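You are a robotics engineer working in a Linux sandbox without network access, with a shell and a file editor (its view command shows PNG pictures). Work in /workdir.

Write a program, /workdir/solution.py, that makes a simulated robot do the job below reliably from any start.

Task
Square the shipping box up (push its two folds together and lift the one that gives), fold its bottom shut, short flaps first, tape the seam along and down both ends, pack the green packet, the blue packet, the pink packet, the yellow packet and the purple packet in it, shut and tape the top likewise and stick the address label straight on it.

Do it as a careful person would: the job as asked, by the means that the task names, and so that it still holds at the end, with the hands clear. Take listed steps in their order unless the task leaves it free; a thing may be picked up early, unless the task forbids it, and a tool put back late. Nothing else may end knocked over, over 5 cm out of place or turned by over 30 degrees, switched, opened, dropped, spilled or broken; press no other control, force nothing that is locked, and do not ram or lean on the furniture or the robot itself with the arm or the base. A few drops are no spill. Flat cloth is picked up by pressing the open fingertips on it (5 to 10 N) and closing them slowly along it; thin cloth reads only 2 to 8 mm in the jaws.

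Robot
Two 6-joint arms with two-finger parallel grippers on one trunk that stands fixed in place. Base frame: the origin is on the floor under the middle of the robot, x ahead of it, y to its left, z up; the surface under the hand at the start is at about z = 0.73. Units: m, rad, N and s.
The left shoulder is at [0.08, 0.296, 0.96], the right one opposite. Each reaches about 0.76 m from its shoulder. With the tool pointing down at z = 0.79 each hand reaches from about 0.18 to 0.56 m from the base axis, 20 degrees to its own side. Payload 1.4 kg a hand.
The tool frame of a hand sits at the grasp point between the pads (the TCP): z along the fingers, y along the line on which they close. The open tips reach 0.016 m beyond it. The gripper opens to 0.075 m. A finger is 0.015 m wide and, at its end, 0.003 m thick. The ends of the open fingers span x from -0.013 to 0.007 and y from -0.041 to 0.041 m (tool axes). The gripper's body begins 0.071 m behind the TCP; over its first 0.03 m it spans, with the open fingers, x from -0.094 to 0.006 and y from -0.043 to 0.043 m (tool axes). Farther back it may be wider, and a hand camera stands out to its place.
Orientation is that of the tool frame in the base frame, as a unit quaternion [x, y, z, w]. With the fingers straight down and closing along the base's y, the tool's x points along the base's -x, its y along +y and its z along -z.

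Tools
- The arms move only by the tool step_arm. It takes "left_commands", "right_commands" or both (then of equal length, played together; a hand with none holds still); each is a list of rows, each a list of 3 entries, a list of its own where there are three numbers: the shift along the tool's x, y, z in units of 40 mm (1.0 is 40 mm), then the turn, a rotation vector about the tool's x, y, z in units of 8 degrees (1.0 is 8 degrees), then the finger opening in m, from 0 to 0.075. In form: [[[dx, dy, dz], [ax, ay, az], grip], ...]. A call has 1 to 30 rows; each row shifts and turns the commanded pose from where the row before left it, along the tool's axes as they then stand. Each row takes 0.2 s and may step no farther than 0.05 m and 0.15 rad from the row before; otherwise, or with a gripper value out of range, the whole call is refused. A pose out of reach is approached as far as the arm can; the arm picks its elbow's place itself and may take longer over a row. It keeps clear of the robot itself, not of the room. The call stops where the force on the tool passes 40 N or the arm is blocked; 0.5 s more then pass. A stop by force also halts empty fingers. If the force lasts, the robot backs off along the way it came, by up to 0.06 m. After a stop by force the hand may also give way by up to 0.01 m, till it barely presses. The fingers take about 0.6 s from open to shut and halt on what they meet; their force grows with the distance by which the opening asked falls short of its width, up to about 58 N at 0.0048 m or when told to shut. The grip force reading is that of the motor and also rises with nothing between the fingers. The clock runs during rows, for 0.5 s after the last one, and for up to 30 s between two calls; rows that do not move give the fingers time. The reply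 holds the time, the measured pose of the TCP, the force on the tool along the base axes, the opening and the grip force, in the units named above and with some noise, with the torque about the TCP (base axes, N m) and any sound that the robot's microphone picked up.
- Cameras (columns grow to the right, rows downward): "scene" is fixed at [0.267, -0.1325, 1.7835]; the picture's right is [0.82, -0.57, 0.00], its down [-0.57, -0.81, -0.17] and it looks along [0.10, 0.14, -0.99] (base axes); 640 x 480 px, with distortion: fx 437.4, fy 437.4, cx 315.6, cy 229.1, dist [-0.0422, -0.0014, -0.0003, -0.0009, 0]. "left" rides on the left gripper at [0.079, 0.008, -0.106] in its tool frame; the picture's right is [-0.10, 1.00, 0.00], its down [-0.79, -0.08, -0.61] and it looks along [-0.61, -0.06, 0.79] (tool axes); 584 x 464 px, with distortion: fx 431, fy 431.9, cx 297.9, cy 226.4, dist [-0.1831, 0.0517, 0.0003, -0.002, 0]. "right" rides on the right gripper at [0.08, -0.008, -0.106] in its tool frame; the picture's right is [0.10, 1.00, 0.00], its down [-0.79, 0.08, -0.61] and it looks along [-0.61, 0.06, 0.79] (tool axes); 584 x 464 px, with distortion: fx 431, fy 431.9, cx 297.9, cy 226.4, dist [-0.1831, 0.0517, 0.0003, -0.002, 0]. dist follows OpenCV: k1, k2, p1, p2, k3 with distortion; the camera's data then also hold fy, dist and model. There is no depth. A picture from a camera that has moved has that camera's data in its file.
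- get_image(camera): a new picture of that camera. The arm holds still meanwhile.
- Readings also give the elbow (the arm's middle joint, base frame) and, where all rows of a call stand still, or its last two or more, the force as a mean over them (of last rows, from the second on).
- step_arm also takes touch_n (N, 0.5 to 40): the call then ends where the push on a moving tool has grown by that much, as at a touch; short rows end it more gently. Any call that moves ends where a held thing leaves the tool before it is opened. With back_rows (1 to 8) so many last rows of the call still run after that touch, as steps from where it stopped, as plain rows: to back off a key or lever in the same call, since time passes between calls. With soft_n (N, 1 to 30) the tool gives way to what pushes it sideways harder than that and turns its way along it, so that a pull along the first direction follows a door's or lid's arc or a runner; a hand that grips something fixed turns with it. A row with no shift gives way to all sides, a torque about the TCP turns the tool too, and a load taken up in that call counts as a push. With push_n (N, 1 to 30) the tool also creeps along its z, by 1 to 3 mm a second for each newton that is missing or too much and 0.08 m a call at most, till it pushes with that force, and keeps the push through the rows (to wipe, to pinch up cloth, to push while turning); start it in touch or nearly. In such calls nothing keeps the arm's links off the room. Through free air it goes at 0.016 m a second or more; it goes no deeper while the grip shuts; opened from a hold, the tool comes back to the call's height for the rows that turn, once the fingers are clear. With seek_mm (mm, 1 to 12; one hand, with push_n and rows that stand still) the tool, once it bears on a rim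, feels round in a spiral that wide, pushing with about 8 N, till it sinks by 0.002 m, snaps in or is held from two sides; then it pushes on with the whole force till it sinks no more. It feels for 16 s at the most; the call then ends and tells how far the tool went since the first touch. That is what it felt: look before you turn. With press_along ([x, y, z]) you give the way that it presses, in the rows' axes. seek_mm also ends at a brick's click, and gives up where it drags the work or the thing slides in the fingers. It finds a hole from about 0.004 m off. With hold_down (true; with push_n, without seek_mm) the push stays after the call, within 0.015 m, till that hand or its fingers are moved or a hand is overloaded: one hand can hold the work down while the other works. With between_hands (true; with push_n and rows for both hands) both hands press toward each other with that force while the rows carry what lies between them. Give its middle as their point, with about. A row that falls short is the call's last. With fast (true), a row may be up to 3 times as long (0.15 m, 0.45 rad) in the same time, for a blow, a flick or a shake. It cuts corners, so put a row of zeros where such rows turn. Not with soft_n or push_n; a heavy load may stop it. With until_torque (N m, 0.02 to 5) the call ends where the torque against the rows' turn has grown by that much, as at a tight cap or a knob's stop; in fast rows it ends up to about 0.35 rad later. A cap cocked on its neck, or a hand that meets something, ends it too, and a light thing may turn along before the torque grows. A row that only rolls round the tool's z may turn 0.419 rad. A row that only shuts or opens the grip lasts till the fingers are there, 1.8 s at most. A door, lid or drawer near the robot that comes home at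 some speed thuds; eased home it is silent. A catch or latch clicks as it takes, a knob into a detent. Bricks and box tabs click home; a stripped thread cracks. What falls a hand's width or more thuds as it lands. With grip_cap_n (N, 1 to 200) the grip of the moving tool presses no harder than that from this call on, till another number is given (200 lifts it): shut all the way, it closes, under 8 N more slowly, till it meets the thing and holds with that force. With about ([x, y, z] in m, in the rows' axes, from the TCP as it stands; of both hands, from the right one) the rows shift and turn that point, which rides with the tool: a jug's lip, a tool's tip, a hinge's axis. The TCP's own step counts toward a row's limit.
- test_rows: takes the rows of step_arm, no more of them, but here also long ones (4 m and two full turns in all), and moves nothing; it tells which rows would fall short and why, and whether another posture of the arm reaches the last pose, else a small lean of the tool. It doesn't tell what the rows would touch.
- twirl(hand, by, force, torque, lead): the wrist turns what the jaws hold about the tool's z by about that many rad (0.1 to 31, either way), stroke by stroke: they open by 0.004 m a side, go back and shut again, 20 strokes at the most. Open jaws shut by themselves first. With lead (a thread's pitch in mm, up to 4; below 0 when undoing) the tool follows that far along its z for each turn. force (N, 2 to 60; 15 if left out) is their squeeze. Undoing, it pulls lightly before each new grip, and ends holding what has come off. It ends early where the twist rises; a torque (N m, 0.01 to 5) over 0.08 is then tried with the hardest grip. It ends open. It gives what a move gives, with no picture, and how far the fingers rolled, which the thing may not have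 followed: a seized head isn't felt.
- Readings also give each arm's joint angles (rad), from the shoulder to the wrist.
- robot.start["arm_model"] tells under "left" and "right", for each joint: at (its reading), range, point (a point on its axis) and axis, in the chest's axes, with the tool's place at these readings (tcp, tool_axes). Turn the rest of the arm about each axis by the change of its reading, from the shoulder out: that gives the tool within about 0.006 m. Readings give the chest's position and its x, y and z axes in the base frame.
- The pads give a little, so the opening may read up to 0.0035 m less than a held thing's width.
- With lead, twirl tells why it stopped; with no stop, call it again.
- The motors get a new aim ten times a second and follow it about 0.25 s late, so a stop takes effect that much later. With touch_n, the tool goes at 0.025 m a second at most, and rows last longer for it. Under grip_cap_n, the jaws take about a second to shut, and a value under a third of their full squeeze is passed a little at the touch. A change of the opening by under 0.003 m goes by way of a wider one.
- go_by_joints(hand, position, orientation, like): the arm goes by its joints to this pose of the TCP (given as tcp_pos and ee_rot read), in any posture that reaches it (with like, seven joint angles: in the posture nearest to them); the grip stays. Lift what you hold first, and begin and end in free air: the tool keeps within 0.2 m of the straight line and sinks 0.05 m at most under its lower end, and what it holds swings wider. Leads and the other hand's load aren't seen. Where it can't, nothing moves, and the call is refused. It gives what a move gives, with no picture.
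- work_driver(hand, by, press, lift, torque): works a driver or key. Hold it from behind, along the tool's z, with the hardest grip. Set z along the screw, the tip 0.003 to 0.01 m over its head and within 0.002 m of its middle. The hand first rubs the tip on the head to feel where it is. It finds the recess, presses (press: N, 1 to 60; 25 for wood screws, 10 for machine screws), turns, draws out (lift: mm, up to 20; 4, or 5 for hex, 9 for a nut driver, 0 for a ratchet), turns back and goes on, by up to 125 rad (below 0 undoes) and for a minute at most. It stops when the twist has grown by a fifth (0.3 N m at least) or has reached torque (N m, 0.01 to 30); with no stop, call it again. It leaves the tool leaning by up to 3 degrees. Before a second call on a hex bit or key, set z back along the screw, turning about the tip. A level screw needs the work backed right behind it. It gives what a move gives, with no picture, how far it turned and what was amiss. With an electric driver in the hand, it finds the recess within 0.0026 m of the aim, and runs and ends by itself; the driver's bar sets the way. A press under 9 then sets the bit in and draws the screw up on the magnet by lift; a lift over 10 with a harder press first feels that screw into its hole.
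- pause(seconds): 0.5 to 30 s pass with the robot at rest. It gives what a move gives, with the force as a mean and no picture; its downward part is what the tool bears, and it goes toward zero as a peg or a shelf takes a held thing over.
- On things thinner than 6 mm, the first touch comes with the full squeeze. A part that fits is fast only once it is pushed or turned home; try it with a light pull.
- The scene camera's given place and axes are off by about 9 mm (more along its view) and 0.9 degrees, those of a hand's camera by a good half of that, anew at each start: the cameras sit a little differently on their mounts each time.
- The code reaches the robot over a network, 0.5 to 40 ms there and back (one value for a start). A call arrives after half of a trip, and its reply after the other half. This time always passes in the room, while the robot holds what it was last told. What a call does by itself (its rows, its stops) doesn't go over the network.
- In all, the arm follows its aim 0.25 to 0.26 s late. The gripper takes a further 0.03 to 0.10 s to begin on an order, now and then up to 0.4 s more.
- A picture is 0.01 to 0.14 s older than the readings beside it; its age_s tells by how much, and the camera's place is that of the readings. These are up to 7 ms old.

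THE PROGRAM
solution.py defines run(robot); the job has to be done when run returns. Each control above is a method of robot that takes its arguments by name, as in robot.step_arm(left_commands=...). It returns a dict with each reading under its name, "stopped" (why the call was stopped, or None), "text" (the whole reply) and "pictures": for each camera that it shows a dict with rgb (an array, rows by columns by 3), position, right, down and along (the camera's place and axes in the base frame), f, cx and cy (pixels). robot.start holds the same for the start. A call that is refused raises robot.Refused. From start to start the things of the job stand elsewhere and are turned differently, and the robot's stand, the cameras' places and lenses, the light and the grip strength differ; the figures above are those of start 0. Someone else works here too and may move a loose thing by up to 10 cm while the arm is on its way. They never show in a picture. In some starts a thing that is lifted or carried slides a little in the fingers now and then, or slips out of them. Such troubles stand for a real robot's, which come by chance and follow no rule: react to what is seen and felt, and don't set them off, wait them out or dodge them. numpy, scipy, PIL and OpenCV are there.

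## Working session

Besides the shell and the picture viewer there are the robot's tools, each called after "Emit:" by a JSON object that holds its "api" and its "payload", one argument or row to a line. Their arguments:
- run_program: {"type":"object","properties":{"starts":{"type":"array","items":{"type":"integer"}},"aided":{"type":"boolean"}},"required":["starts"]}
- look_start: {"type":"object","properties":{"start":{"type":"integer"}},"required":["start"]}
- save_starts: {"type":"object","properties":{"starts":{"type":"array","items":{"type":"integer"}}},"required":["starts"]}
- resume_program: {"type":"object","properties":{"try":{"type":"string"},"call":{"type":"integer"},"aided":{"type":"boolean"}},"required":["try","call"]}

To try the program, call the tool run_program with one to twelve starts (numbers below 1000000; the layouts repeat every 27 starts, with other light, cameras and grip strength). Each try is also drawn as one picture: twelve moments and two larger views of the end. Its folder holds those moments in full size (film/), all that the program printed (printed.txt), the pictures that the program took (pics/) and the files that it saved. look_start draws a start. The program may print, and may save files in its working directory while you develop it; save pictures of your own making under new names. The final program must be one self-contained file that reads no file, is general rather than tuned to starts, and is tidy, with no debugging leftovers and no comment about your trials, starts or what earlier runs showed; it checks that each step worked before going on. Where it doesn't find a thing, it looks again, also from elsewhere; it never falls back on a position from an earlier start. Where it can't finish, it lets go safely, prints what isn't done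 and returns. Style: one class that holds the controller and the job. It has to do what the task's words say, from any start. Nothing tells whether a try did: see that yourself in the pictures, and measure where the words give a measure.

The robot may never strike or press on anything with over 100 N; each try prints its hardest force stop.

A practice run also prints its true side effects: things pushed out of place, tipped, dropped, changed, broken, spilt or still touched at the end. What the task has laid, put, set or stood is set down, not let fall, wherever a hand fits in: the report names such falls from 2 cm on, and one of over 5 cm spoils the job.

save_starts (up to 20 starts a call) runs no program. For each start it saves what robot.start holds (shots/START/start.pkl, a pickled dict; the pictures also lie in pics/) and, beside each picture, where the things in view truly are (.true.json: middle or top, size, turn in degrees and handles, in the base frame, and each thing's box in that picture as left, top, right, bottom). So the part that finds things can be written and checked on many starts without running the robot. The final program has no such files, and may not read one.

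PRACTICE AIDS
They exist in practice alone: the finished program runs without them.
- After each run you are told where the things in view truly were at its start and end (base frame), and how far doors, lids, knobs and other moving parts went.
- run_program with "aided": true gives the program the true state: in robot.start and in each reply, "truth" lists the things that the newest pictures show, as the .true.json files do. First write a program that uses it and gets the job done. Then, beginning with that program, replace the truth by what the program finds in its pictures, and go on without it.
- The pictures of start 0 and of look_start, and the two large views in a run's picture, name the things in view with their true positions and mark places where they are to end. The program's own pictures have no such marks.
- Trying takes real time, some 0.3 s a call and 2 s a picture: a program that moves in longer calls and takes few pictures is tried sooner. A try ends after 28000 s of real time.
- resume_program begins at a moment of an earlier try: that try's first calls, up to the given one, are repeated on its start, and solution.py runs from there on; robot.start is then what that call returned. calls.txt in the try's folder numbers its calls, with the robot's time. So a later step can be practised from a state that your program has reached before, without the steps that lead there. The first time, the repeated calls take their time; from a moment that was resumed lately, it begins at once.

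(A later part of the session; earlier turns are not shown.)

```bash
cd /workdir; cat dev/harness.py dev/mk.py dev/e20.py; ls runs/048_start9 runs/043_start9
```

```text
# ======================= development harness =======================
import pickle, time, base64, zlib, traceback, copy
np.set_printoptions(precision=4,suppress=True,linewidth=200)
DEV=[]; DRY=False
class Spy:
    def __init__(s,robot,dev): s.r=robot; s.start=robot.start; s.Refused=robot.Refused; s.dev=dev
    def __getattr__(s,name):
        def call(**kw):
            r=getattr(s.r,name)(**kw); s.dev.heard(name,kw,r); return r
        return call
class Dev(BoxPacker):
    SKIP=('robot','state','records','out','T')
    def __init__(s,robot,saved=None):
        DEV[:]=[s]; s.records=[]; s.out=open('log.txt','w'); s.T={}; s.calls=0; s.tag=''
        if saved and 'calls' in saved:
            s.adrift=set(); s.random=np.random.default_rng(0); s.box=None; s.things={}; s.packed={}; s.cargo={h:np.zeros((0,5)) for h in HANDS}
            s.robot=Spy(robot,s); s.state=robot.start if 'left_tcp_pos' in robot.start else saved['state']
            s.__dict__.update({k:(Box(*v[1:]) if isinstance(v,tuple) and len(v) and isinstance(v[0],str) and v[0]=='Box' else v) for k,v in saved.items() if k not in s.SKIP})
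        else:
            BoxPacker.__init__(s,Spy(robot,s))
            if saved: s.__dict__.update(saved)
        s.see(robot.start)
    def plain(s,keys): return {k:(('Box',)+tuple(v) if isinstance(v,Box) else copy.copy(v)) for k,v in s.__dict__.items() if k in keys}
    def see(s,r):
        for t in r.get('truth') or []: s.T[t['name'].replace('shipping box ','')]=dict(t,call=s.calls)
    def say(s,*a):
        print('#%d'%s.calls,*a,file=s.out,flush=True)
    def heard(s,name,kw,r):
        s.calls+=1; s.see(r)
        s.records.append(dict(n=s.calls,name=name,kw=kw,aim=copy.deepcopy(s.aim),goal=copy.deepcopy(s.goal),load=dict(s.load),push=dict(s.push),lead=dict(s.lead),more=s.plain(('grip','things','packed','gun','held','cargo','box','adrift')),reply={k:v for k,v in r.items() if k!='pictures'}))
        if 'left_tcp_pos' in r and name!='test_rows':
            s.state=r; o='%.1f'%r['clock']
            for h in HANDS:
                if h+'_commands' in kw or kw.get('hand')==h:
                    p,R=s.pose(h); g,G=s.target(h)
                    o+=' |%s %s e%s %.1fd F%s g%.1f/%.0f'%(h[0],p.round(3),((p-g)*1000).round(1),np.degrees(np.linalg.norm(turn_of(R@G.T))),s.effort(h).round(1),r[h+'_finger_gap']*1000,r[h+'_finger_force'])
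            extra=[l for l in r['text'].split('\n') if not l.startswith(('clock','left_','right_','chest','left joints','right joints','stops so far'))]
            s.say(o,r['stopped'] or '',' '.join(extra))
    def look(s,name):
        v=BoxPacker.look(s,name)
        cv2.imwrite('v%04d_%s.png'%(s.calls,name),v['rgb'][:,:,::-1])
        s.records[-1]['view']={k:x for k,x in v.items() if k!='rgb'}; v['n']=s.calls
        return v
    def tell(s,*cams):
        for c in cams or ('scene',): s.look(c)
        b=s.T.get('shipping box')
        if b: s.say('BOX',b['centre'],'yaw',b['yaw'],'tilt',b['tilt'],'' if b['call']==s.calls else 'OLD',' '.join('%s=%.0f'%(k.replace(' bottom flap','B').replace(' top flap','T').replace(' wall','W'),t['now']) for k,t in sorted(s.T.items()) if 'now' in t and t['call']>s.calls-3))
    def mark(s,name):
        d={k:(('Box',)+tuple(v) if isinstance(v,Box) else v) for k,v in s.__dict__.items() if k not in s.SKIP}; d['state']={k:v for k,v in s.state.items() if k!='pictures'}
        pickle.dump(d,open('ck_%s.pkl'%name,'wb')); s.say('MARK',name)
def run(robot):
    saved=None
    if SAVED:
        saved=pickle.loads(zlib.decompress(base64.b64decode(SAVED)))
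        if 'calls' not in saved: saved=saved.get(tuple(np.round(robot.start['pictures']['scene']['position'],3)))
    d=Dev(robot,saved)
    try: main(d)
    except Exception: print(traceback.format_exc()[-900:]); d.say(traceback.format_exc())
    finally:
        d.mark('end'); pickle.dump(d.records,open('rec.pkl','wb'))
def vantage(d,hand,P,dirn,r,up=None):
    dirn=unit(dirn); mp,mr=d.mount[hand]; best=None
    for a in range(0,360,15):
        C=axes(dirn,X if abs(dirn[0])<0.9 else Y)@about(Z,a); R=C@mr.T; p=P-dirn*r-R@mp
        q=d.inverse(hand,p,R)
        if d.slack(q)<0.05: continue
        m=d.slack(q)+ (R[2,0]*0.2)
        if p[2]>0.8 and (best is None or m>best[0]): best=(m,p,R)
    return best and best[1:]
def true_blocks(d,skip=()):
    B={}
    for k,t in d.T.items():
        if k.endswith('packet') or k in('address label',): B[k]=(np.array(t['centre']),about(Z,t['yaw']),np.array(t['size'])/2)
    l=d.T['address label']; R=about(Z,l['yaw']+90); B['feeder']=(np.array(l['centre'])+R@[0.026,0,-0.0375],R,np.array([0.06,0.06,0.0375]))
    g=d.T.get('red tape gun') or dict(centre=[0.474,0.409,0.759],yaw=10); R=about(Z,g['yaw']); c=np.array(g['centre'])
    B['handle']=(c+R@[-0.093,-0.017,0],R,np.array([0.062,0.018,0.016])); B['head']=(c+R@[0.06,0,0],R,np.array([0.094,0.0625,0.029]))
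    return {k:v for k,v in B.items() if k not in skip}
TABLE_BLOCK=(np.array([0.5,0,TABLE-0.5]),np.eye(3),np.array([2,2,0.5]))
def tool(lean_x,lean_y,y=Y,frame=np.eye(3)):
    """fingers pointing down, leaning toward +x and +y by so many degrees"""
    return frame@axes([np.tan(np.radians(lean_x)),np.tan(np.radians(lean_y)),-1],np.array(y,float))
def tip(p,R,g=None,f=(0,0,0)): return Way(np.array(p)-R[:,2]*0.015,R,g,np.array(f,float))
def box_frame(d):
    b=d.T['shipping box']; c=np.array(b['centre']); F=about(Z,b['yaw']+90); c[2]=TABLE
    return c,F
def theta(d):
    t=max((d.T[k] for k in('left wall','right wall') if k in d.T),key=lambda t:t['call']); return t['now']
def gun_axes(t,a):
    a=np.radians(a); u=-Z*np.cos(a)+t*np.sin(a); v=-Z*np.sin(a)-t*np.cos(a); return np.column_stack([u,v,np.cross(u,v)])
def gun_truth(d):
    g=d.T.get('red tape gun') or dict(centre=[0.474,0.409,0.759],yaw=10)
    return np.array(g['centre']),about(Z,g['yaw'])
WALLS=('left','right','front','back')
def fit_truth(T,last=None):
    """Box from truth entries"""
    sk=[t['now'] if k!='back wall' else 180-t['now'] for k,t in T.items() if k.endswith(' wall')]
    sk=np.mean(sk) if sk else last.skew
    fl=np.zeros((2,4)) if last is None else last.flaps.copy()
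    for e,en in enumerate(('bottom','top')):
        for i,w in enumerate(WALLS):
            if f'{w} {en} flap' in T: fl[e,i]=T[f'{w} {en} flap']['now']
    P=BoxPacker.panels(Box(np.zeros(3),np.eye(3),sk,fl)); A=[];B=[]
    for i,w in enumerate(WALLS):
        k='shipping box' if w=='front' else w+' wall'
        if k in T: A.append(P[i][0]); B.append(T[k]['centre'])
        for e,en in enumerate(('bottom','top')):
            t=T.get(f'{w} {en} flap')
            if t: c,R,h=P[4+4*e+i]; A+=[c,c-R[:,1]*h[1]]; B+=[t['centre'],t['pivot']]
    A,B=np.array(A),np.array(B)
    a,b=A.mean(0),B.mean(0); U,_,Vt=np.linalg.svd((B-b).T@(A-a)); R=U@np.diag([1,1,np.linalg.det(U@Vt)])@Vt
    return Box(b-R@a,R,sk,fl),np.abs((A-a)@R.T+b-B).max()
def true_box(d,look=('scene',),quiet=False):
    for c in look: d.look(c)
    if DRY and getattr(d,'box',None): return d.box
    n=max(t['call'] for k,t in d.T.items() if 'flap' in k)
    d.box,e=fit_truth({k:t for k,t in d.T.items() if t['call']==n},getattr(d,'box',None))
    b=d.box
    if not quiet: d.say('BOX',b.centre.round(3),'a',b.rot[:,0].round(2),'h',b.rot[:,2].round(2),'skew %.1f'%b.skew,b.flaps.round().astype(int).tolist(),'err %.1f'%(e*1000))
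    return b
def gap_tips(d):
    (p,R),(q,S)=d.pose('left'),d.pose('right'); return np.linalg.norm(p+R[:,2]*0.015-q-S[:,2]*0.015)
def true_things(d):
    B=true_blocks(d); d.things={k:[v] for k,v in B.items() if k not in('handle','head')}; d.set_gun(*gun_truth(d))
def show(d,name,c): d.say(name,'%.2f'%c.score,None if c.values is None else c.values.round(3)); assert c.score>0.3,name; return c

def start_truth(d):
    d.swing(left=PARK,right=PARK); d.look('scene')
    if 'red tape gun' not in d.T and not DRY:
        d.swing(left=d.posture('left',*vantage(d,'left',np.array([0.48,0.45,0.76]),np.array([0.5,0,-1]),0.33))); d.look('left'); assert 'red tape gun' in d.T; d.look('scene')
    true_things(d); return true_box(d,())

def slips(d):
    b=true_box(d,()); o=[]
    for h in HANDS:
        c,R,_=min(d.panels(b)[:4],key=lambda p:abs((d.tips(h)-p[0])@p[1][:,2])); o.append(((d.tips(h)-c)@R*1000).round(0))
    d.say('   tips on walls',*o)
def where(d):
    c,G=d.gun_pose(); m,F=d.seam(); p=d.roller()
    d.say('   roller',(p*1000).round(1),'force',(F.T@d.effort('left',c+G@ROLLER-d.pose('left')[0])).round(1),'tilt %.0f'%np.degrees(np.arcsin(G[:,0]@F[:,0])))
def _find_packet(d,n):
    t=d.T[n+' packet']
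    if DRY and n in d.things: return d.things[n][0][:2]
    if DRY: a,b,z,y=SLOTS[n]; t=dict(centre=d.inside(a,b+0.05*(n=='green'),z+PACKETS[n][2]/2),yaw=y+heading(d.seam()[1][:,0]))
    d.things[n]=[(np.array(t['centre']),about(Z,t['yaw']),np.array(PACKETS[n])/2)]; return d.things[n][0][:2]
def _note(d,n):
    t=d.T[n+' packet']; b=true_box(d,(),True); m,F=d.seam()
    d.say('   ',n,((np.array(t['centre'])-np.r_[m[:2],FLOOR])@F*1000).round(0),'yaw %.0f tilt'%(t['yaw']-heading(F[:,0])),t.get('tilt'),'box',b.centre.round(3),'' if t['call']==d.calls else 'OLD')
Dev.find_packet=_find_packet; Dev.note=_note
def astraddle(d):
    b=true_box(d,(),True); m,F=d.seam(); p,R=d.pose('right'); g=d.state['right_finger_gap']
    d.say('   flaps',b.flaps[d.upper_end()].round(),[((p+R@[0.004,s*g/2,0.015]-m)@F*1000).round(0) for s in(1,-1)])
def sheet(d,*cams):
    for c in cams: d.look(c)
    t=d.T['address label']; m,F=d.seam(); d.say('    label',t['centre'],((t['centre']-m)@F*1000).round(0),'size',t['size'],'yaw',t['yaw'],'tilt',t['tilt'],t['foot_top_z'],'' if t['call']==d.calls else 'OLD','tips',d.tips('right').round(3))
#!/usr/bin/env python3
"""mk.py exp.py [checkpoint.pkl | cal | runs/X@call]"""
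import sys,glob,pickle,base64,zlib,os
import numpy as np
src=''.join(open(f).read() for f in sorted(glob.glob('/workdir/src/*.py')))
saved=''
if len(sys.argv)>2:
    a=sys.argv[2]
    if '@' in a:
        R,n=a.split('@'); n=int(n); cks=[pickle.load(open(f,'rb')) for f in glob.glob(R+'/ck_*.pkl')]
        d=min((c for c in cks if c['calls']>=n),key=lambda c:c['calls'])
        rec=[r for r in pickle.load(open(R+'/rec.pkl','rb')) if r['n']<=n]; r=rec[-1]; assert r['n']==n
        d.update({k:r[k] for k in('aim','goal','load','push','lead')}); d.update(r.get('more',{})); d['calls']=n
        d['state']=[x for x in rec if 'left_tcp_pos' in x['reply'] and x['name']!='test_rows'][-1]['reply']
        if 'more' not in r:
            for h in('left','right'): d['grip'][h]=[x['kw'][h+'_commands'][-1][2] for x in rec if h+'_commands' in x['kw']][-1]
        raw=pickle.dumps(d)
    else: raw=open('/workdir/dev/cal.pkl' if a=='cal' else a,'rb').read()
    saved=base64.b64encode(zlib.compress(raw)).decode()
    d=pickle.loads(raw)
    if 'calls' in d: print('resume at call',d['calls'])
open('/workdir/solution.py','w').write(src+open('/workdir/dev/harness.py').read()+open(sys.argv[1]).read()+'\nSAVED=%r\n'%saved)
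compile(open('/workdir/solution.py').read(),'s','exec')
def main(d):
    true_box(d); l=d.T['address label']; d.label=(np.array(l['centre']),about(Z,l['yaw']+90))
    d.fold_long(); true_box(d); d.mark('long2')
    if DRY: d.box=d.with_flaps({0:90,1:90,2:90,3:90})
    assert d.box.flaps[1,2:].min()>80
    d.take_gun(BACKWARD_LEAN,True); astraddle(d)
    try: d.tape_seam()
    except Setback:
        if not DRY: raise
    d.lay_gun(*d.gun_rest); d.travel('right',PARK); true_box(d); d.mark('taped2')
    d.return_gun(); d.travel('left',PARK); true_box(d); d.mark('back')
    held=d.take_label(); d.mark('peeled')
    d.stick_label(*held); d.travel('left',PARK); sheet(d,'scene')
Dev.SKIP+=('last',)
runs/043_start9:
calls.txt
ck_end.pkl
ck_side.pkl
ck_steered.pkl
ck_upright.pkl
film.png
log.txt
printed.txt
rec.pkl
solution.py
v0102_scene.png
v0118_scene.png
v0128_scene.png
v0136_scene.png
v0149_scene.png

runs/048_start9:
calls.txt
ck_blue.pkl
ck_end.pkl
ck_green.pkl
ck_long2.pkl
ck_packed.pkl
ck_pink.pkl
ck_purple.pkl
ck_yawed.pkl
ck_yellow.pkl
film.png
log.txt
printed.txt
rec.pkl
solution.py
v0137_scene.png
v0145_scene.png
v0158_scene.png
v0169_scene.png
v0180_scene.png
v0194_scene.png
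v0206_scene.png
v0209_scene.png
v0217_scene.png
v0224_scene.png
v0232_scene.png
```

```bash
cd /workdir; python3 dev/mk.py dev/e20.py runs/048_start9/ck_yawed.pkl; ls runs/006_start9 | head -40; ls shots/0 shots/0/pics
```

```text
resume at call 224
calls.txt
ck_end.pkl
film.png
log.txt
printed.txt
rec.pkl
solution.py
v0002_scene.png
v0004_left.png
v0006_left.png
v0008_left.png
v0010_left.png
v0012_left.png
v0014_left.png
v0016_left.png
v0018_left.png
v0020_left.png
v0023_right.png
v0025_right.png
v0027_right.png
v0029_right.png
v0031_right.png
v0033_right.png
v0035_right.png
v0037_right.png
v0039_right.png
views.pkl
shots/0:
pics
start.pkl

shots/0/pics:
000_left.json
000_left.png
000_left.true.json
000_right.json
000_right.png
000_right.true.json
000_scene.json
000_scene.png
000_scene.true.json
```

Emit:
{"api": "resume_program", "payload": {
  "try": "runs/048_start9",
  "call": 224,
  "aided": true
}}

```text
start 9: the program ran to its end; ended at 607 s after 22 calls; force stops 0; side effects: parcel back top is still touched; tape gun is still touched; picture: runs/049_start9/film.png
truly, at the start (base frame, m): shipping box middle [0.415, 0.185, 0.732], turned -90.0 degrees; green packet middle [0.61, 0.27, 0.746], turned -87.0 degrees; shipping box inside top [0.37, 0.185, 0.818], turned -90.0 degrees; blue packet middle [0.61, 0.15, 0.745], turned -92.0 degrees; pink packet middle [0.654, 0.033, 0.742], turned -7.0 degrees; yellow packet middle [0.651, -0.132, 0.744], turned -78.0 degrees; purple packet middle [0.391, -0.2, 0.742], turned 75.0 degrees; address label middle [0.48, -0.2, 0.805], turned -90.0 degrees; shipping box back bottom flap middle [0.321, 0.015, 0.742], turned to 0.0 degrees (shut 90.0, open 0.0); shipping box back wall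 middle [0.415, 0.015, 0.742], turned to 178.0 degrees (shut 90.0, open 0.0); shipping box left bottom flap middle [0.325, 0.22, 0.739], turned to 0.0 degrees (shut 90.0, open 0.0); shipping box back top flap middle [0.509, 0.015, 0.742], turned to 0.0 degrees (shut 90.0, open 0.0); label feeder middle [0.506, -0.2, 0.767], turned -90.0 degrees; shipping box front bottom flap middle [0.321, 0.185, 0.732], turned to 0.0 degrees (shut 90.0, open 0.0); shipping box left wall middle [0.415, 0.22, 0.739], turned to 2.0 degrees (shut 90.0, open 0.0); shipping box left top flap middle [0.505, 0.22, 0.739], turned to 0.0 degrees (shut 90.0, open 0.0)
truly, at the end (base frame, m): shipping box middle [0.353, 0.137, 0.782], turned 26.0 degrees; green packet middle [0.369, 0.115, 0.751], turned 27.0 degrees; shipping box inside top [0.391, 0.059, 0.738], turned 26.0 degrees; blue packet middle [0.414, 0.023, 0.75], turned 27.0 degrees; pink packet middle [0.381, 0.071, 0.757], turned 26.0 degrees; yellow packet middle [0.368, 0.098, 0.79], turned -64.0 degrees; purple packet middle [0.405, 0.028, 0.777], turned -64.0 degrees; address label middle [0.48, -0.2, 0.805], turned -90.0 degrees; shipping box back top flap middle [0.411, 0.02, 0.833], turned to 90.3 degrees (shut 90.0, open 0.0); shipping box back wall middle [0.43, -0.019, 0.782], turned to 90.0 degrees (shut 90.0, open 0.0); red tape gun middle [0.582, 0.138, 0.981], turned -147.0 degrees; shipping box right top flap middle [0.462, 0.094, 0.828], turned to 91.6 degrees (shut 90.0, open 0.0); shipping box back bottom flap middle [0.411, 0.02, 0.732], turned to 90.0 degrees (shut 90.0, open 0.0); shipping box left top flap middle [0.321, 0.024, 0.829], turned to 90.0 degrees (shut 90.0, open 0.0); shipping box front top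 flap middle [0.368, 0.106, 0.859], turned to 53.5 degrees (shut 90.0, open 0.0); shipping box right wall middle [0.501, 0.113, 0.782], turned to 90.0 degrees (shut 90.0, open 0.0)
truly, parts that move: shipping box back bottom flap turns from 90 (shut) to 0 (open) degrees: 0 at the start, -1.7 to 90.3 on the way, 90 at the end; shipping box back wall turns from 90 (shut) to 0 (open) degrees: 178 at the start, 45 to 178 on the way, 90 at the end; shipping box left bottom flap turns from 90 (shut) to 0 (open) degrees: 0 at the start, 0 to 147.1 on the way, 89.7 at the end; shipping box back top flap turns from 90 (shut) to 0 (open) degrees: 0 at the start, -0.7 to 90.4 on the way, 90.3 at the end; shipping box front bottom flap turns from 90 (shut) to 0 (open) degrees: 0 at the start, -1.6 to 90.3 on the way, 90 at the end; shipping box left wall turns from 90 (shut) to 0 (open) degrees: 2 at the start, 2 to 135 on the way, 90 at the end; shipping box left top flap turns from 90 (shut) to 0 (open) degrees: 0 at the start, 0 to 147 on the way, 90 at the end; shipping box front top flap turns from 90 (shut) to 0 (open) degrees: 0 at the start, -0.1 to 90.4 on the way, 53.5 at the end
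Traceback (most recent call last):
  File "solution.py", line 1376, in run
    try: main(d)
         ~~~~^^^
  File "solution.py", line 1480, in main
    try: d.tape_seam()
         ~~~~~~~~~~~^^
  File "solution.py", line 1136, in tape_seam
    raise Setback("the roller didn't get over the far edge")
<run_path>.Setback: the roller didn't get over the far edge
```

```bash
cd /workdir; cat runs/049_start9/log.txt | cut -c1-260
```

```text
#225 BOX [0.391 0.059 0.782] a [-0.9  -0.44 -0.  ] h [-0. -0.  1.] skew 90.0 [[90, 90, 90, 90], [89, 92, 1, 1]] err 0.7
#225 long 0.7475809672835942 [123.6758 -36.0851  55.2486  60.     -15.     -27.6007  11.8001  16.4867] 0.8406228062170114 [ 0.0758 53.9834 46.7971 63.4229 21.0103]
#226 544.5 |r [ 0.511 -0.028  0.917] e[ 3.2 -6.5  7.9] 1.2d F[1.1 1.6 0.2] g0.2/42  
#227 549.2 |l [0.399 0.202 0.909] e[-1.1 -0.1 -2.1] 0.4d F[-1.4  0.7  0.3] g0.3/46  
#228 552.4 |l [0.434 0.135 0.887] e[-1.4 -1.1 -3.7] 0.5d F[ 2.1 -5.  -1.4] g0.3/46 |r [0.47  0.045 0.89 ] e[-3.  -3.4 -1.4] 0.9d F[-2.8  7.6 -3.4] g0.2/42  
#228 BOX [0.391 0.059 0.782] a [-0.9  -0.44 -0.  ] h [-0. -0.  1.] skew 90.0 [[90, 90, 90, 90], [89, 92, 51, 47]] err 0.7
#229 554.5 |l [0.448 0.12  0.844] e[1.  1.  1.2] 0.8d F[-0.  -1.  -6.7] g0.3/46 |r [0.464 0.061 0.849] e[-0.  -7.2  2.2] 1.3d F[ 0.7  3.3 -8.6] g0.2/42  
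#229 BOX [0.391 0.059 0.782] a [-0.9  -0.44  0.  ] h [0. 0. 1.] skew 90.0 [[90, 90, 90, 90], [89, 92, 90, 90]] err 0.7
#230 557.1 |r [0.441 0.067 0.854] e[ 1.8 -6.4  2.9] 0.8d F[-1.2  2.3 -8.2] g54.7/0  
#230    flaps [91. 92. 90. 90.] [array([28.,  8., 11.]), array([ 71., -24.,   2.])]
#231 558.2 |r [0.438 0.066 0.848] e[ 1.2 -7.7  1.6] 1.1d F[  0.5   2.1 -13.1] g54.7/0  
#231    flaps [91. 92. 90. 90.] [array([27.,  7., -0.]), array([ 71., -25.,   0.])]
#232 560.1 |l [0.438 0.134 0.859] e[-2.9 -1.6 -3.6] 0.1d F[-2.2  2.5  0.2] g0.3/46  
#232    flaps [91. 92. 90. 90.] [array([27.,  7., -0.]), array([ 71., -25.,   0.])]
#233 BOX [0.392 0.059 0.782] a [-0.9  -0.44  0.  ] h [0. 0. 1.] skew 90.0 [[90, 90, 90, 90], [91, 92, 90, 90]] err 0.5
#233 MARK long2
#234 565.3 |l [0.419 0.64  0.822] e[-2.1 -0.8 -3.3] 0.3d F[-0.6 -0.4  0. ] g49.9/0  
#235 567.0 |l [0.419 0.64  0.752] e[-2.4 -0.1 -3. ] 0.4d F[-0.1 -0.3 -0.6] g49.9/0  
#236 568.7 |l [0.418 0.64  0.749] e[-2.8 -0.1 -5.4] 0.5d F[-0.4 -0.4  0. ] g21.7/60  
#237 570.2 |l [0.417 0.641 0.794] e[-1.8 -0.9 -5. ] 0.4d F[-0.7 -0.2  1.4] g21.7/60  
#237    flaps [91. 92. 90. 90.] [array([26.,  7., -1.]), array([ 70., -25.,  -0.])]
#237 hold 0.9616203539096315 [ 0.0243 67.1334 32.3742]
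#238 580.0 |l [0.477 0.076 1.322] e[-2.3 -0.4  2.7] 0.9d F[ 0.  -0.  -0.3] g21.7/60  
#239 585.5 |l [ 0.17  -0.09   1.116] e[-52.2 -54.7 138.3] 33.1d F[11.3 35.8 -7.4] g21.7/60  left hand out of reach, approached as far as the arm can: row 25 (row 25: the arm would meet the other arm; short by 0.015 m and 0.052 rad)
#240 587.3 |l [ 0.184 -0.077  1.129] e[-60.6 -52.8 150.8] 32.8d F[  0.2  77.9 -16.4] g21.7/60  left hand out of reach, approached as far as the arm can: row 6 (row 6: the arm would meet the other arm; short by 0.006 m and 0.017 rad)
#240    roller [-296.9  -88.6  107.9] force [-0.1 -0.3 -3.9] tilt -24
#241 591.8 |l [ 0.262 -0.017  1.082] e[17.7  7.1 41.3] 10.4d F[ 4.5 -8.2 -6.4] g21.7/60  
#241    roller [-105.4  -29.5   52.1] force [ 1.8 -3.3 -7.4] tilt 3
#242 594.2 |l [0.306 0.008 1.046] e[-5.5 -1.1  0.8] 4.7d F[ 3.4 -3.6 -9.6] g21.7/60  
#242    roller [-80.9  -4.   10.5] force [  2.6  -1.5 -10.7] tilt -4
#243 597.7 |r [ 0.443 -0.002  0.845] e[ 1.4 -3.5  0.9] 0.6d F[  0.2   1.2 -13.4] g0.1/46  heard: rip
#244 604.3 |l [0.567 0.126 1.016] e[ 5.9 -5.9  5.9] 6.7d F[  4.6   1.1 -37.5] g21.7/60  heard: snap, rip
#245 605.6 |l [0.601 0.142 1.003] e[ 6.9 -6.6  7.8] 8.0d F[  6.8   0.8 -43.1] g21.7/60  
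#245    roller [ 98.  -28.9  11.4] force [ -8.5  -3.9 -28.9] tilt -48
#246 607.4 |l [0.633 0.157 1.007] e[ 5.4 -7.9 11.8] 9.1d F[ 10.7   0.1 -51.4] g21.7/60  
#246    roller [135.3 -30.3  14.2] force [ -9.3  -5.4 -30.7] tilt -48
#246 Traceback (most recent call last):
  File "solution.py", line 1376, in run
    try: main(d)
         ~~~~^^^
  File "solution.py", line 1480, in main
    try: d.tape_seam()
         ~~~~~~~~~~~^^
  File "solution.py", line 1136, in tape_seam
    raise Setback("the roller didn't get over the far edge")
<run_path>.Setback: the roller didn't get over the far edge

#246 MARK end
```

View /workdir/runs/049_start9/film.png

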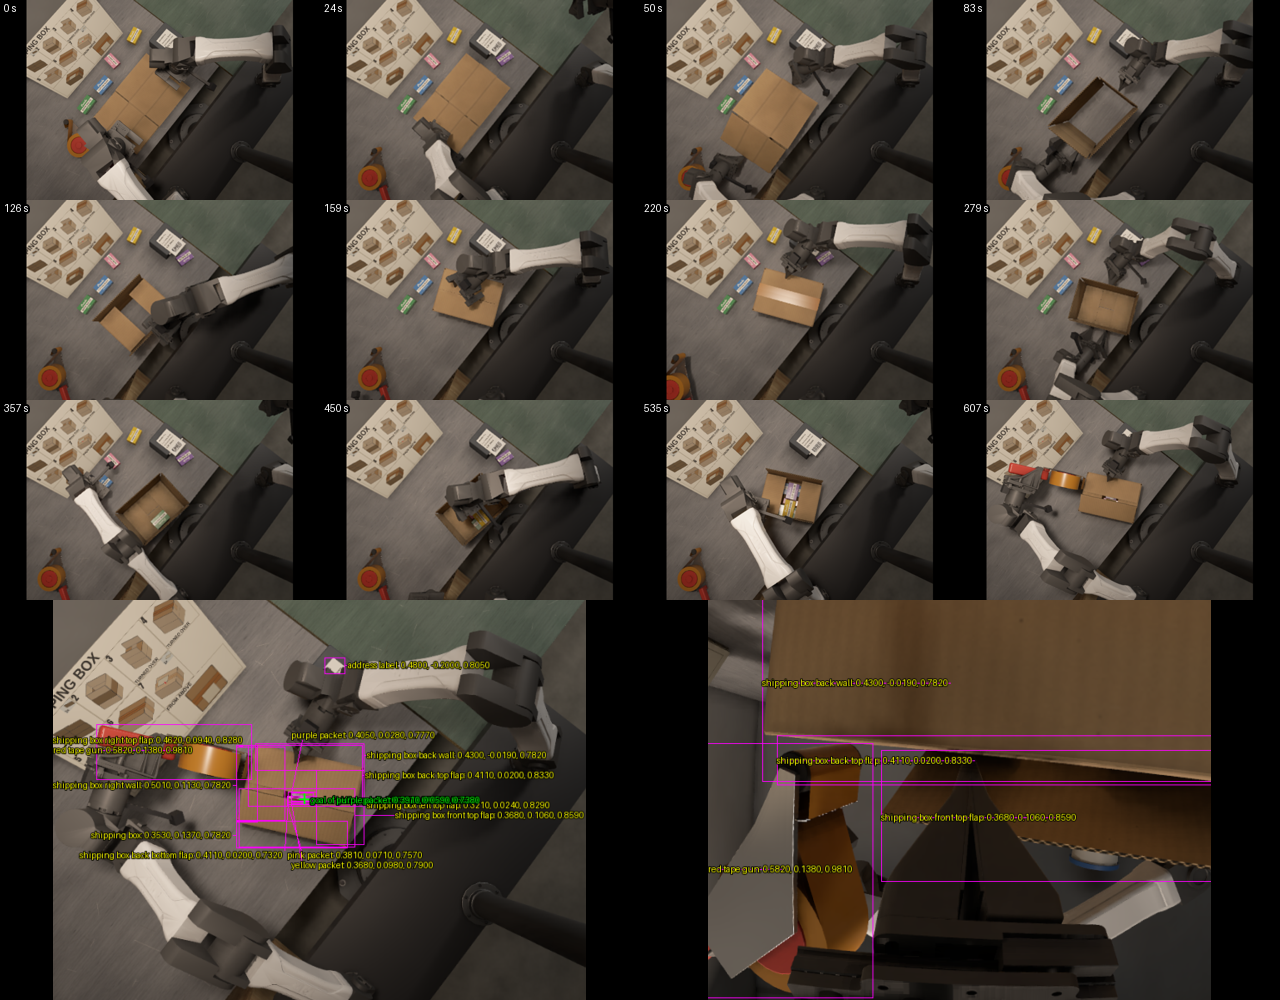

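```bash
cd /workdir; cat dev/core.py; cat dev/dry.py; cat dev/e16.py dev/e13.py dev/e14.py dev/e17.py dev/e19.py; grep -h "would meet" runs/*/log.txt | cut -c1-60,100-300 | head -20
```

```text
import glob,sys,pickle,json,types
import numpy as np
np.set_printoptions(precision=4,suppress=True,linewidth=200)
exec(compile(''.join(open(f).read() for f in sorted(glob.glob('/workdir/src/*.py'))),'solution','exec'))
def offline(i=0):
    s=pickle.load(open(f'/workdir/shots/{i}/start.pkl','rb'))
    return BoxPacker(types.SimpleNamespace(start=s))
def truth(i):
    T={}
    for c in ['scene','left','right']:
        for t in json.load(open(f'/workdir/shots/{i}/pics/000_{c}.true.json'))['things']: T[t['name'].replace('shipping box ','')]=t
    return T
def imread(f): return cv2.imread(f)[:,:,::-1].copy()
def imwrite(f,a): cv2.imwrite(f,np.ascontiguousarray(a[:,:,::-1]) if a.ndim==3 else a)
def draw(b,view,img,pts,col=(0,255,0),s=1,closed=False,n=10):
    pts=np.array(pts,float)
    if closed: pts=np.vstack([pts,pts[:1]])
    for a,c in zip(pts,pts[1:]):
        px=b.project(view,a+(c-a)*np.linspace(0,1,n)[:,None])
        for u,v in zip(px,px[1:]):
            if u[0]>-90 and v[0]>-90: cv2.line(img,tuple(np.round(((u+.5)*s-.5)*16).astype(int)),tuple(np.round(((v+.5)*s-.5)*16).astype(int)),col,1,cv2.LINE_AA,4)
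def ortho(b,view,z,x0=0.15,x1=0.8,y0=-0.3,y1=0.6,res=0.001):
    xs=np.arange(x1,x0,-res);ys=np.arange(y1,y0,-res)
    px=b.project(view,np.stack([*np.meshgrid(xs,ys,indexing='ij'),np.full((len(xs),len(ys)),z)],-1)).astype('f')
    return cv2.remap(view['rgb'],px[...,0],px[...,1],cv2.INTER_CUBIC)
def load_run(R,ck='end'):
    """controller with the run's calibration, its records and its views by call number"""
    st=int(R.rstrip('/').split('start')[-1].split('_')[0])
    b=offline(st%27); b.__dict__.update(pickle.load(open(f'{R}/ck_{ck}.pkl','rb')))
    rec=pickle.load(open(f'{R}/rec.pkl','rb')); V={}
    for r in rec:
        if 'view' in r:
            v=dict(r['view'],n=r['n']); v['rgb']=imread('%s/v%04d_%s.png'%(R,r['n'],v['name'])); v['truth']={t['name'].replace('shipping box ',''):t for t in r['reply'].get('truth') or []}; v['rec']=r; V[r['n']]=v
    return b,rec,V
def plane_view(b,view,o,u,v,ur,vr,res=0.0005,grid=0.02,gain=1.0):
    us=np.arange(ur[0],ur[1],res); vs=np.arange(vr[1],vr[0],-res)
    px=b.project(view,o+us[None,:,None]*u+vs[:,None,None]*v).astype('f')
    im=cv2.remap(view['rgb'],px[...,0],px[...,1],cv2.INTER_CUBIC)
    if gain!=1: im=(255*(im/255.)**(1/gain)).astype('u1')
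    if grid:
        ov=im.copy()
        for g in np.arange(np.ceil(ur[0]/grid),ur[1]/grid)*grid:
            x=int(round((g-ur[0])/res)); cv2.line(ov,(x,0),(x,len(im)),(0,255,255)); cv2.putText(im,'%d'%round(g*1000),(x+1,10),0,0.33,(255,255,0))
        for g in np.arange(np.ceil(vr[0]/grid),vr[1]/grid)*grid:
            y=int(round((vr[1]-g)/res)); cv2.line(ov,(0,y),(im.shape[1],y),(0,255,255)); cv2.putText(im,'%d'%round(g*1000),(1,y-1),0,0.33,(255,255,0))
        im=cv2.addWeighted(im,0.75,ov,0.25,0)
    return im
def kabsch(A,B):
    a,b=A.mean(0),B.mean(0); U,_,Vt=np.linalg.svd((B-b).T@(A-a)); R=U@np.diag([1,1,np.linalg.det(U@Vt)])@Vt; return R,b-R@a
#!/usr/bin/env python3
"""dry.py start : run solution.py against an ideal fake robot (reach checks only)"""
import sys,os,pickle,json,types,tempfile
import numpy as np
st=int(sys.argv[1])
src=open('/workdir/solution.py').read(); G={}; exec(compile(src,'solution.py','exec'),G)
start=pickle.load(open(f'/workdir/shots/{st}/start.pkl','rb'))
T=[]
for c in ['scene','left','right']: T+=json.load(open(f'/workdir/shots/{st}/pics/000_{c}.true.json'))['things']
start['truth']=T
class Fake:
    Refused=Exception
    def __init__(s): s.start=dict(start); s.t=0; 'resume' in sys.argv and s.start.pop('left_tcp_pos')
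    def reply(s):
        d=G['DEV'][0]; r=dict(start); r.pop('truth'); r['text']=''; r['stopped']=None; r['clock']=s.t
        for h in ('left','right'):
            q=np.zeros(7); q[G['JOINTS']]=d.goal[h]; r[h+'_joint angles']=list(q); r[h+'_finger_gap']=max(d.grip[h],0.003)
        return r
    def step_arm(s,**k):
        for h in ('left','right'):
            for row in k.get(h+'_commands',[]):
                m=3 if k.get('fast') else 1
                assert np.linalg.norm(row[0])*0.04<=0.05*m and np.radians(np.linalg.norm(row[1])*8)<=0.15*m,('row too long',row)
        s.t+=0.5+0.2*max(len(k.get(h+'_commands',[])) for h in ('left','right')); return s.reply()
    def go_by_joints(s,**k): return s.reply()
    def pause(s,seconds): s.t+=seconds; return s.reply()
    def get_image(s,camera): return dict(pictures={camera:start['pictures'][camera]},text='')
os.makedirs('/tmp/dry',exist_ok=True); os.chdir('/tmp/dry')
f=Fake(); G['DRY']=True; G['run'](f); print('dry: %.0f s, %d calls'%(f.t,G['DEV'][0].calls))
def where(d):
    c,G=d.gun_pose(); m,F=d.seam(); true_box(d,(),True); p=F.T@(c+G@ROLLER-m); g=d.T.get('red tape gun',dict(centre=c))
    d.say('   roller',(p*1000).round(1),'force',(F.T@d.effort('left',c+G@ROLLER-d.pose('left')[0])).round(1),'tilt %.0f'%np.degrees(np.arcsin(G[:,0]@F[:,0])),'slip',((g['centre']-c)@G*1000).round(1))
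    return p
def main(d):
    b=true_box(d,('scene','left')); assert b.flaps[0,2:].min()>80
    E=LENGTH/2+CARD; W=d.roller_way; A=-52; N=6; S=4.7
    d.move(0.03,left=[W(-E,-TAIL,0,-90),W(-E,-TAIL,0,-90,S)],wait=1); where(d)
    d.move(0.04,left=W(-E,-0.010,0,-90,S)); where(d)
    d.move(0.04,left=W(-E,0.008,0,-90,2.5)); p=where(d)
    assert DRY or p[0]>-0.125
    d.move(0.05,left=W(-E+0.03,0,0,0,N)); where(d)
    d.move(0.05,left=W(-0.06,0,0,0,N)); where(d)
    m,F=d.seam()
    others=np.vstack([d.body('left',d.inverse('left',*W(a,h,t,n)[:2])) for a,h,t,n in ((-0.06,0,0,0),(0,0,-10,0),(0.06,0,-25,0),(E,0,A,0),(E,-TAIL,A,90))])
    c=show(d,'hold',d.choose('right',lambda s,*a:[d.astride(m+F@[s,-0.062,0.03],*a,opening=0.0),d.astride(m+F@[s,-0.062,0.002],*a,-Z*12,opening=0.0)],[-0.04,40,30],[0.03,110,70],others=[others]*2))
    p,R=d.target('right'); d.move(0.12,right=[Way(p,R),Way(p+Z*0.02,R),c.route[0],c.route[1]]); where(d)
    d.move(0.05,left=W(0,0,-10,0,N)); where(d)
    d.move(0.05,left=[W(0.06,0,-25,0,N),W(0.085,0,A,0,N)]); p=where(d); d.mark('far')
    lead=p[0]-0.085
    d.move(0.04,left=[W(E-lead,0,A,0,N),W(E+0.015-lead,0,A,0,4.5)]); p=where(d)
    assert DRY or p[2]<0.003
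    d.move(0.04,left=[W(E,-0.02,A,90,0),W(E,-0.02,A,90,S)]); where(d)
    d.move(0.04,left=W(E,-TAIL,A,90,S)); where(d); d.look('scene'); d.mark('down')
    for a in (-42,-32,-22):
        d.move(0.04,left=W(E,-TAIL,a,90,2)); where(d)
        if 'snap' in d.state['text']: break
    d.move(0.05,left=W(E+0.03,-TAIL,a,90,0)); where(d)
    d.move(0.08,left=W(E+0.025,0.02,a,90,0)); where(d)
    d.move(0.08,left=W(0.05,0.05,-10,0,0)); where(d)
    d.move(0.1,right=[c.route[1]._replace(push=np.zeros(3)),c.route[0]])
    d.travel('left',d.posture('left',*d.gun_way(d.gun[0]+Z*0.15,d.gun[1])[:2])); true_box(d)
    m,F=d.seam()
    for P,dirn in ((m+F[:,0]*0.12,[-0.7,1,-0.8]),(m-F[:,0]*0.1,[0.7,0.6,-0.8])):
        v=vantage(d,'right',P,F@np.array(dirn),0.28)
        if v: d.travel('right',d.posture('right',*v),OPEN); d.look('right')
def main(d):
    b=start_truth(d)
    o,F=d.flat_frame(b); d.park_gun(o[1]+0.19)
    o0,F0=o+[-0.03,0.11,0],np.eye(3)
    d.slide_flat(o0,F0)
    if DRY: d.box=b._replace(centre=b.centre+o0-o)
    for h in (0.006,0.0075,0.0045,0.006):
        b=true_box(d)
        if d.square_once(h,np.array([0.38,0.18])) or DRY: break
    if DRY: d.box=d.set_on_table(Box(np.array([0.38,0.18,0]),about(Z,-1)@np.column_stack([Y,Z,X]),91,np.zeros((2,4))))
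    b=true_box(d); d.mark('squared')
    st,c=d.plan_turn((0,1),(0.38,0.18),0,90,'right'); show(d,'l',c['left']); show(d,'r',c['right'])
    d.turn_box(st,c); b=true_box(d); d.mark('stood')
    d.steer_box(np.array([0.39,0.06]),25-heading(b.rot[:,0])); b=true_box(d); d.mark('yawed')
    d.fold_short(); true_box(d); d.mark('short')
    if DRY: d.box=d.with_flaps({0:90,1:90})
    d.set_held(d.gun_grasp(BACKWARD_LEAN,True))
    clear=np.vstack([d.body('left',d.inverse('left',*w[:2]),0.022) for w in d.tape_route(0,-25,-45)[:5]])
    d.load['left'],d.cargo['left']=None,np.zeros((0,5))
    d.fold_long(clear); true_box(d); d.mark('long')
    if DRY: d.box=d.with_flaps({2:90,3:90})
    d.take_gun(BACKWARD_LEAN,True)
    r=d.tape_route(0,-25,-45,4)
    d.travel('left',d.posture('left',*r[0][:2]),speed=0.15); true_box(d,('scene','left','right')); d.mark('gun')
    tape1(d)
def where(d):
    c,G=d.gun_pose(); m,F=d.seam(); true_box(d,()); d.say('roller',(F.T@(c+G@ROLLER-m)*1000).round(1),'force',(F.T@d.effort('left',c+G@ROLLER-d.pose('left')[0])).round(1))
def tape1(d):
    r=d.tape_route(0,-25,-45,4); z=d.tape_route(0,-25,-45,0)
    d.move(0.025,left=[z[1],r[1]],wait=2); where(d); d.look('left')
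    d.move(0.04,left=r[2]); where(d); d.look('left')
    d.move(0.03,left=r[3:5]); where(d); d.look('left'); d.look('scene')
    p,R=d.target('right'); d.move(0.06,right=Way(p+Z*0.02-R[:,2]*0.04,R))
    m,F=d.seam()
    v=vantage(d,'right',m-F[:,0]*0.06,F@np.array([0.45,1,-0.6]),0.3); d.travel('right',d.posture('right',*v)); d.look('right'); where(d)
    d.move(0.05,left=d.roller_way(0,0,-15,0,4)); where(d); d.look('right'); d.look('scene')
    d.move(0.05,left=r[5:7]); where(d); d.look('right'); d.look('scene'); d.mark('far')
    others=np.vstack([d.body('left',d.inverse('left',*w[:2])) for w in r[6:]])
    c=show(d,'hold',d.choose('right',lambda *a:[d.press_way(*a,0,0.03),d.press_way(*a,force=5)],[-0.08,20,42],[-0.02,55,80],others=[others]*2))
    d.travel('right',c.path[0]); d.move(0.03,right=c.route[1])
    d.move(0.03,left=r[7:9]); where(d)
    d.move(0.03,left=r[9]); where(d); d.look('scene'); d.look('left'); d.mark('down')
    for a in (-35,-25,-15):
        d.move(0.03,left=d.roller_way(LENGTH/2+CARD,-TAIL,a,90,2)); where(d); d.look('left')
    d.move(0.03,left=d.roller_way(LENGTH/2+CARD+0.04,-TAIL,-15,90,0)); where(d); d.look('left'); d.look('scene')
def main(d):
    b=true_box(d)
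    st,c=d.plan_turn((0,1),(0.38,0.15),0,90,'left',spins=(60,120)); show(d,'l',c['left']); show(d,'r',c['right'])
    d.turn_box(st,c); b=true_box(d); d.mark('stood'); assert abs(b.skew-90)<10
    d.fold_short(140,12)
    if DRY: d.box=d.with_flaps({0:90,1:90})
    d.travel('left',PARK); b=true_box(d); d.mark('short')
    assert d.box.flaps[0,:2].min()>50
    d.steer_box(np.array([0.39,0.06]),25-heading(b.rot[:,0])); b=true_box(d); d.mark('yawed'); assert abs(heading(b.rot[:,0])-25)<10
    d.set_held(d.gun_grasp(BACKWARD_LEAN,True))
    clear=np.vstack([d.body('left',d.inverse('left',*w[:2]),0.022) for w in d.tape_route(0,-25,-45)[:5]])
    d.load['left'],d.cargo['left']=None,np.zeros((0,5))
    d.fold_long(clear); true_box(d); d.mark('long')
    if DRY: d.box=d.with_flaps({2:90,3:90})
    assert d.box.flaps[0,2:].min()>70
    d.take_gun(BACKWARD_LEAN,True)
    true_box(d); r=d.tape_route(0,-25,-45,4)
    d.travel('left',d.posture('left',*r[0][:2]),speed=0.15); true_box(d,('scene','left','right')); d.mark('gun')
    tape1(d)
def where(d):
    c,G=d.gun_pose(); m,F=d.seam(); true_box(d,()); d.say('roller',(F.T@(c+G@ROLLER-m)*1000).round(1),'force',(F.T@d.effort('left',c+G@ROLLER-d.pose('left')[0])).round(1))
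def tape1(d):
    r=d.tape_route(0,-25,-45,4); z=d.tape_route(0,-25,-45,0); E=LENGTH/2+CARD
    d.move(0.025,left=[z[1],r[1]],wait=2); where(d); d.look('left')
    d.move(0.04,left=r[2]); where(d); d.look('left')
    d.move(0.03,left=r[3:5]+[d.roller_way(-E+0.025,0,0,0,10)]); where(d); d.look('left'); d.look('scene')
    p,R=d.target('right'); d.move(0.06,right=[Way(p,R),Way(p+Z*0.02-R[:,2]*0.04,R)]); where(d)
    m,F=d.seam()
    v=vantage(d,'right',m-F[:,0]*0.06,F@np.array([0.6,1,-0.8]),0.3); d.travel('right',d.posture('right',*v)); d.look('right'); where(d)
    d.move(0.05,left=d.roller_way(0.02,0,0,0,10)); where(d); d.look('right'); d.look('scene')
    d.move(0.05,left=[d.roller_way(0.08,0,-10,0,8),r[6]]); where(d); d.look('right'); d.look('scene'); d.mark('far')
    others=np.vstack([d.body('left',d.inverse('left',*w[:2])) for w in r[6:]]); m,F=d.seam()
    c=show(d,'hold',d.choose('right',lambda s,*a:[d.astride(m+F@[s,-0.025,0.03],*a),d.astride(m+F@[s,-0.025,0.002],*a,-Z*8)],[-0.06,30,42],[0.0,52,80],others=[others]*2))
    d.travel('right',c.path[0]); d.move(0.03,right=c.route[1])
    d.move(0.03,left=r[7:9]); where(d)
    d.move(0.03,left=r[9]); where(d); d.look('scene'); d.look('left'); d.mark('down')
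    for a in (-35,-25,-15):
        d.move(0.03,left=d.roller_way(E,-TAIL,a,90,2)); where(d); d.look('left')
    d.move(0.03,left=d.roller_way(E+0.04,-TAIL,-15,90,0)); where(d); d.look('left'); d.look('scene')
def roll(d,spot,swing,raised):
    best=max((d.plan_turn((2,3),spot,swing,90,drv,raised) for drv in HANDS*2),key=lambda p:min(c.score for c in p[1].values()))
    for h,c in best[1].items(): show(d,h,c)
    d.turn_box(*best); return true_box(d)
def main(d):
    true_box(d); d.lay_gun(*d.gun_rest)
    roll(d,(0.39,0.16),-8,0); d.mark('side')
    b=roll(d,(0.38,0.11),8,0.015); d.mark('upright'); assert b.rot[2,2]>0.99
    d.travel('right',PARK)
    d.steer_box(np.array([0.37,0.14]),80-heading(d.seam()[1][:,0])); true_box(d); d.mark('steered')
    for hold in (5,10,20):
        d.fold_short(115,hold) if hold==5 else again(d,hold)
    true_box(d)
def again(d,hold):
    d.move(0.1,**{h:r[5:] for h,r in d.last.items()}); true_box(d,())
    d.state=d.robot.pause(seconds=hold); true_box(d,())
    d.move(0.1,**{h:[w._replace(push=np.zeros(3)) for w in r[-2:3:-1]] for h,r in d.last.items()}); true_box(d,())
Dev.SKIP+=('last',)
def main(d):
    for n in PACKETS: d.things[n]=d.things.pop(n+' packet')
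    R=about(Y,36); d.things['card']=[(np.array([0.71,0.1,TABLE])+R@[0.003,0,0.165],R,np.array([0.003,0.25,0.165]))]
    d.edges=(0.25,-0.29)
    true_box(d); d.steer_box(np.array([0.35,0.09]),80-heading(d.seam()[1][:,0])); d.travel('left',PARK); true_box(d)
    for n in PACKETS: d.pack(n); d.look('scene'); d.mark(n)
    d.travel('left',PARK); d.travel('right',PARK); true_box(d); d.mark('packed')
    for n in PACKETS: d.note(n)
    d.fold_short()
    if DRY: d.box=d.with_flaps({0:88,1:88})
    d.travel('right',PARK); true_box(d); assert d.box.flaps[1,:2].min()>80
    d.steer_box(np.array([0.39,0.06]),25-heading(d.seam()[1][:,0])); true_box(d); d.mark('yawed')
    d.fold_long(); true_box(d); d.mark('long2')
    if DRY: d.box=d.with_flaps({0:90,1:90,2:90,3:90})
    assert d.box.flaps[1,2:].min()>80
    d.take_gun(BACKWARD_LEAN,True); d.tape_seam(); d.lay_gun(*d.gun_rest); d.travel('right',PARK); true_box(d); d.mark('taped2')
#34 81.0 |l [0.294 0.042 0.94 ] e[ 0.   2.5 -3.9] 0.8d F[-3. reach, approached as far as the arm can: row 13 (row 13: the arm would meet the robot's body; short by 0.004 m and 0.017 rad)
#35 83.7 |l [0.292 0.08  0.94 ] e[ -4.3 -28.8  -3.6] 1.2d F[out of reach, approached as far as the arm can: row 11 (row 11: the arm would meet the robot's body; short by 0.006 m and 0.017 rad)
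#171 155.9 |l [0.302 0.224 0.772] e[-1.5 -1.4  3.8] 0.9d F[ 3  0.779] e[-1.3 10.6 12.1] 3.0d F[ 2.5  0.  -5.4] g0.0/40  left hand out of reach, approached as far as the arm can: row 3 (row 3: the arm would meet the robot's body; short by 0.007 m and 0.017 rad)
#172 156.7 |l [0.302 0.224 0.772] e[-1.5 -1.4 25.3] 0.9d F[ .193  0.773] e[-2.1 10.9 16.6] 3.2d F[ 3.6  0.5 -6.9] g0.0/40  left hand out of reach, approached as far as the arm can: row 1 (row 1: the arm would meet the robot's body; short by 0.009 m and 0.017 ra
#173 157.4 |l [0.302 0.224 0.772] e[-3.6  6.3 25.3] 0.9d F[ .193  0.761] e[-3.2 -1.3  5.2] 2.5d F[  3.    9.3 -11.6] g0.0/40  left hand out of reach, approached as far as the arm can: row 1 (row 1: the arm would meet the robot's body; short by 0.009 m and 0.017
#174 158.2 |l [0.302 0.224 0.772] e[-3.6  6.3 13.3] 0.9d F[ .191  0.762] e[ -3.6   1.3 -14.4] 2.3d F[-3.1  2.7  0. ] g0.0/41  left hand out of reach, approached as far as the arm can: row 1 (row 1: the arm would meet the robot's body; short by 0.008 m and 0.017
#176 158.9 |l [0.302 0.224 0.772] e[-3.6  6.3 13.3] 0.9d F[ .189  0.759] e[-13.    3.6 -17.1] 3.1d F[-3.6  3.9  6.3] g0.0/41  left hand out of reach, approached as far as the arm can: row 1 (row 1: the arm would meet the robot's body; short by 0.009 m and 0.017
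#178 159.7 |l [0.303 0.224 0.772] e[-3.3  5.8 13.4] 0.9d F[ .187  0.764] e[-11.4   5.5 -11.9] 3.0d F[-3.9  6.6  6.3] g0.0/41  left hand out of reach, approached as far as the arm can: row 1 (row 1: the arm would meet the robot's body; short by 0.006 m and 0.017
#180 160.5 |l [0.303 0.224 0.772] e[-3.3  5.8 13.4] 0.9d F[ .183  0.772] e[-8.7  9.3 -3.7] 3.0d F[-3.3 10.1  2.9] g0.0/40  left hand out of reach, approached as far as the arm can: row 1 (row 1: the arm would meet the robot's body; short by 0.008 m and 0.017 ra
#195 172.8 |l [0.305 0.21  0.753] e[  1.4 -15.5 -29.6] 3.3d  -0.183  0.761] e[-11.5  20.5 -51.4] 3.5d F[-15.  -20.7  27.2] g0.0/41  left hand out of reach, approached as far as the arm can: row 4 (row 4: the arm would meet the robot's body; short by 0.003 m and
#199 175.0 |l [0.303 0.232 0.754] e[-2.6  5.8  6.1] 2.1d F[ 5  0.762] e[-5.9  9.  12.9] 2.7d F[ 3.9  0.5 -4.6] g0.0/40  left hand out of reach, approached as far as the arm can: row 3 (row 3: the arm would meet the robot's body; short by 0.004 m and 0.0 rad)
#222 192.7 |l [0.302 0.217 0.747] e[ -3.3  -9.3 -35.9] 1.7d  -0.188  0.758] e[ -6.9  15.4 -53.6] 4.3d F[-14.5 -17.7  20.5] g0.0/41  left hand out of reach, approached as far as the arm can: row 5 (row 5: the arm would meet the robot's body; short by 0.004 m and
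#226 195.1 |l [0.305 0.219 0.758] e[-1.5  2.6 10.3] 0.7d F[ .196  0.759] e[-11.5  16.5   7.5] 4.4d F[ 2.9 -3.1 -0.2] g0.0/40  left hand out of reach, approached as far as the arm can: row 4 (row 4: the arm would meet the robot's body; short by 0.003 m and 0.0 r
#245 210.1 |l [0.304 0.206 0.747] e[ -2.2 -10.6 -35.6] 1.6d  -0.202  0.752] e[ -6.   10.2 -59.6] 2.4d F[-15.3 -16.7  25.3] g0.0/40  left hand out of reach, approached as far as the arm can: row 5 (row 5: the arm would meet the robot's body; short by 0.003 m and
#248 210.9 |l [0.304 0.206 0.747] e[ 36.2  30.7 -20.6] 7.8d  -0.206  0.753] e[-19.9  31.1 -14. ] 3.3d F[-10.3 -16.7  23. ] g0.0/40  left hand out of reach, approached as far as the arm can: row 1 (row 1: the arm would meet the robot's body; short by 0.019 m and
#249 211.7 |l [0.304 0.206 0.747] e[36.2 30.6 -0.6] 7.8d F[  -0.206  0.754] e[-20.3  30.9  -0.5] 3.6d F[ -5.3 -12.9  14.4] g0.0/40  left hand out of reach, approached as far as the arm can: row 1 (row 1: the arm would meet the robot's body; short by 0.004 m and
#250 212.4 |l [0.304 0.206 0.747] e[33.1 38.  -0.6] 7.8d F[  -0.206  0.754] e[-16.9  19.6  -0.5] 4.2d F[-3.6 -2.3  4.2] g0.0/40  left hand out of reach, approached as far as the arm can: row 1 (row 1: the arm would meet the robot's body; short by 0.005 m and 0.
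#251 213.2 |l [0.304 0.206 0.747] e[ 33.1  38.1 -12.6] 7.8d 413 -0.208  0.755] e[-16.3  18.2 -19.1] 3.9d F[-6.5 -5.5 11.7] g0.0/40  left hand out of reach, approached as far as the arm can: row 1 (row 1: the arm would meet the robot's body; short by 0.008 m and
#253 213.9 |l [0.304 0.206 0.747] e[ 33.1  38.1 -12.6] 7.8d 414 -0.211  0.757] e[-15.   14.4 -17.1] 4.1d F[-5.9 -0.6 10.6] g0.0/40  left hand out of reach, approached as far as the arm can: row 1 (row 1: the arm would meet the robot's body; short by 0.019 m and
#255 214.7 |l [0.303 0.206 0.747] e[ 32.1  37.8 -12.7] 7.8d 414 -0.216  0.759] e[-14.5  10.1 -15. ] 4.2d F[-6.   4.3  9.2] g0.0/40  left hand out of reach, approached as far as the arm can: row 1 (row 1: the arm would meet the robot's body; short by 0.014 m and
```

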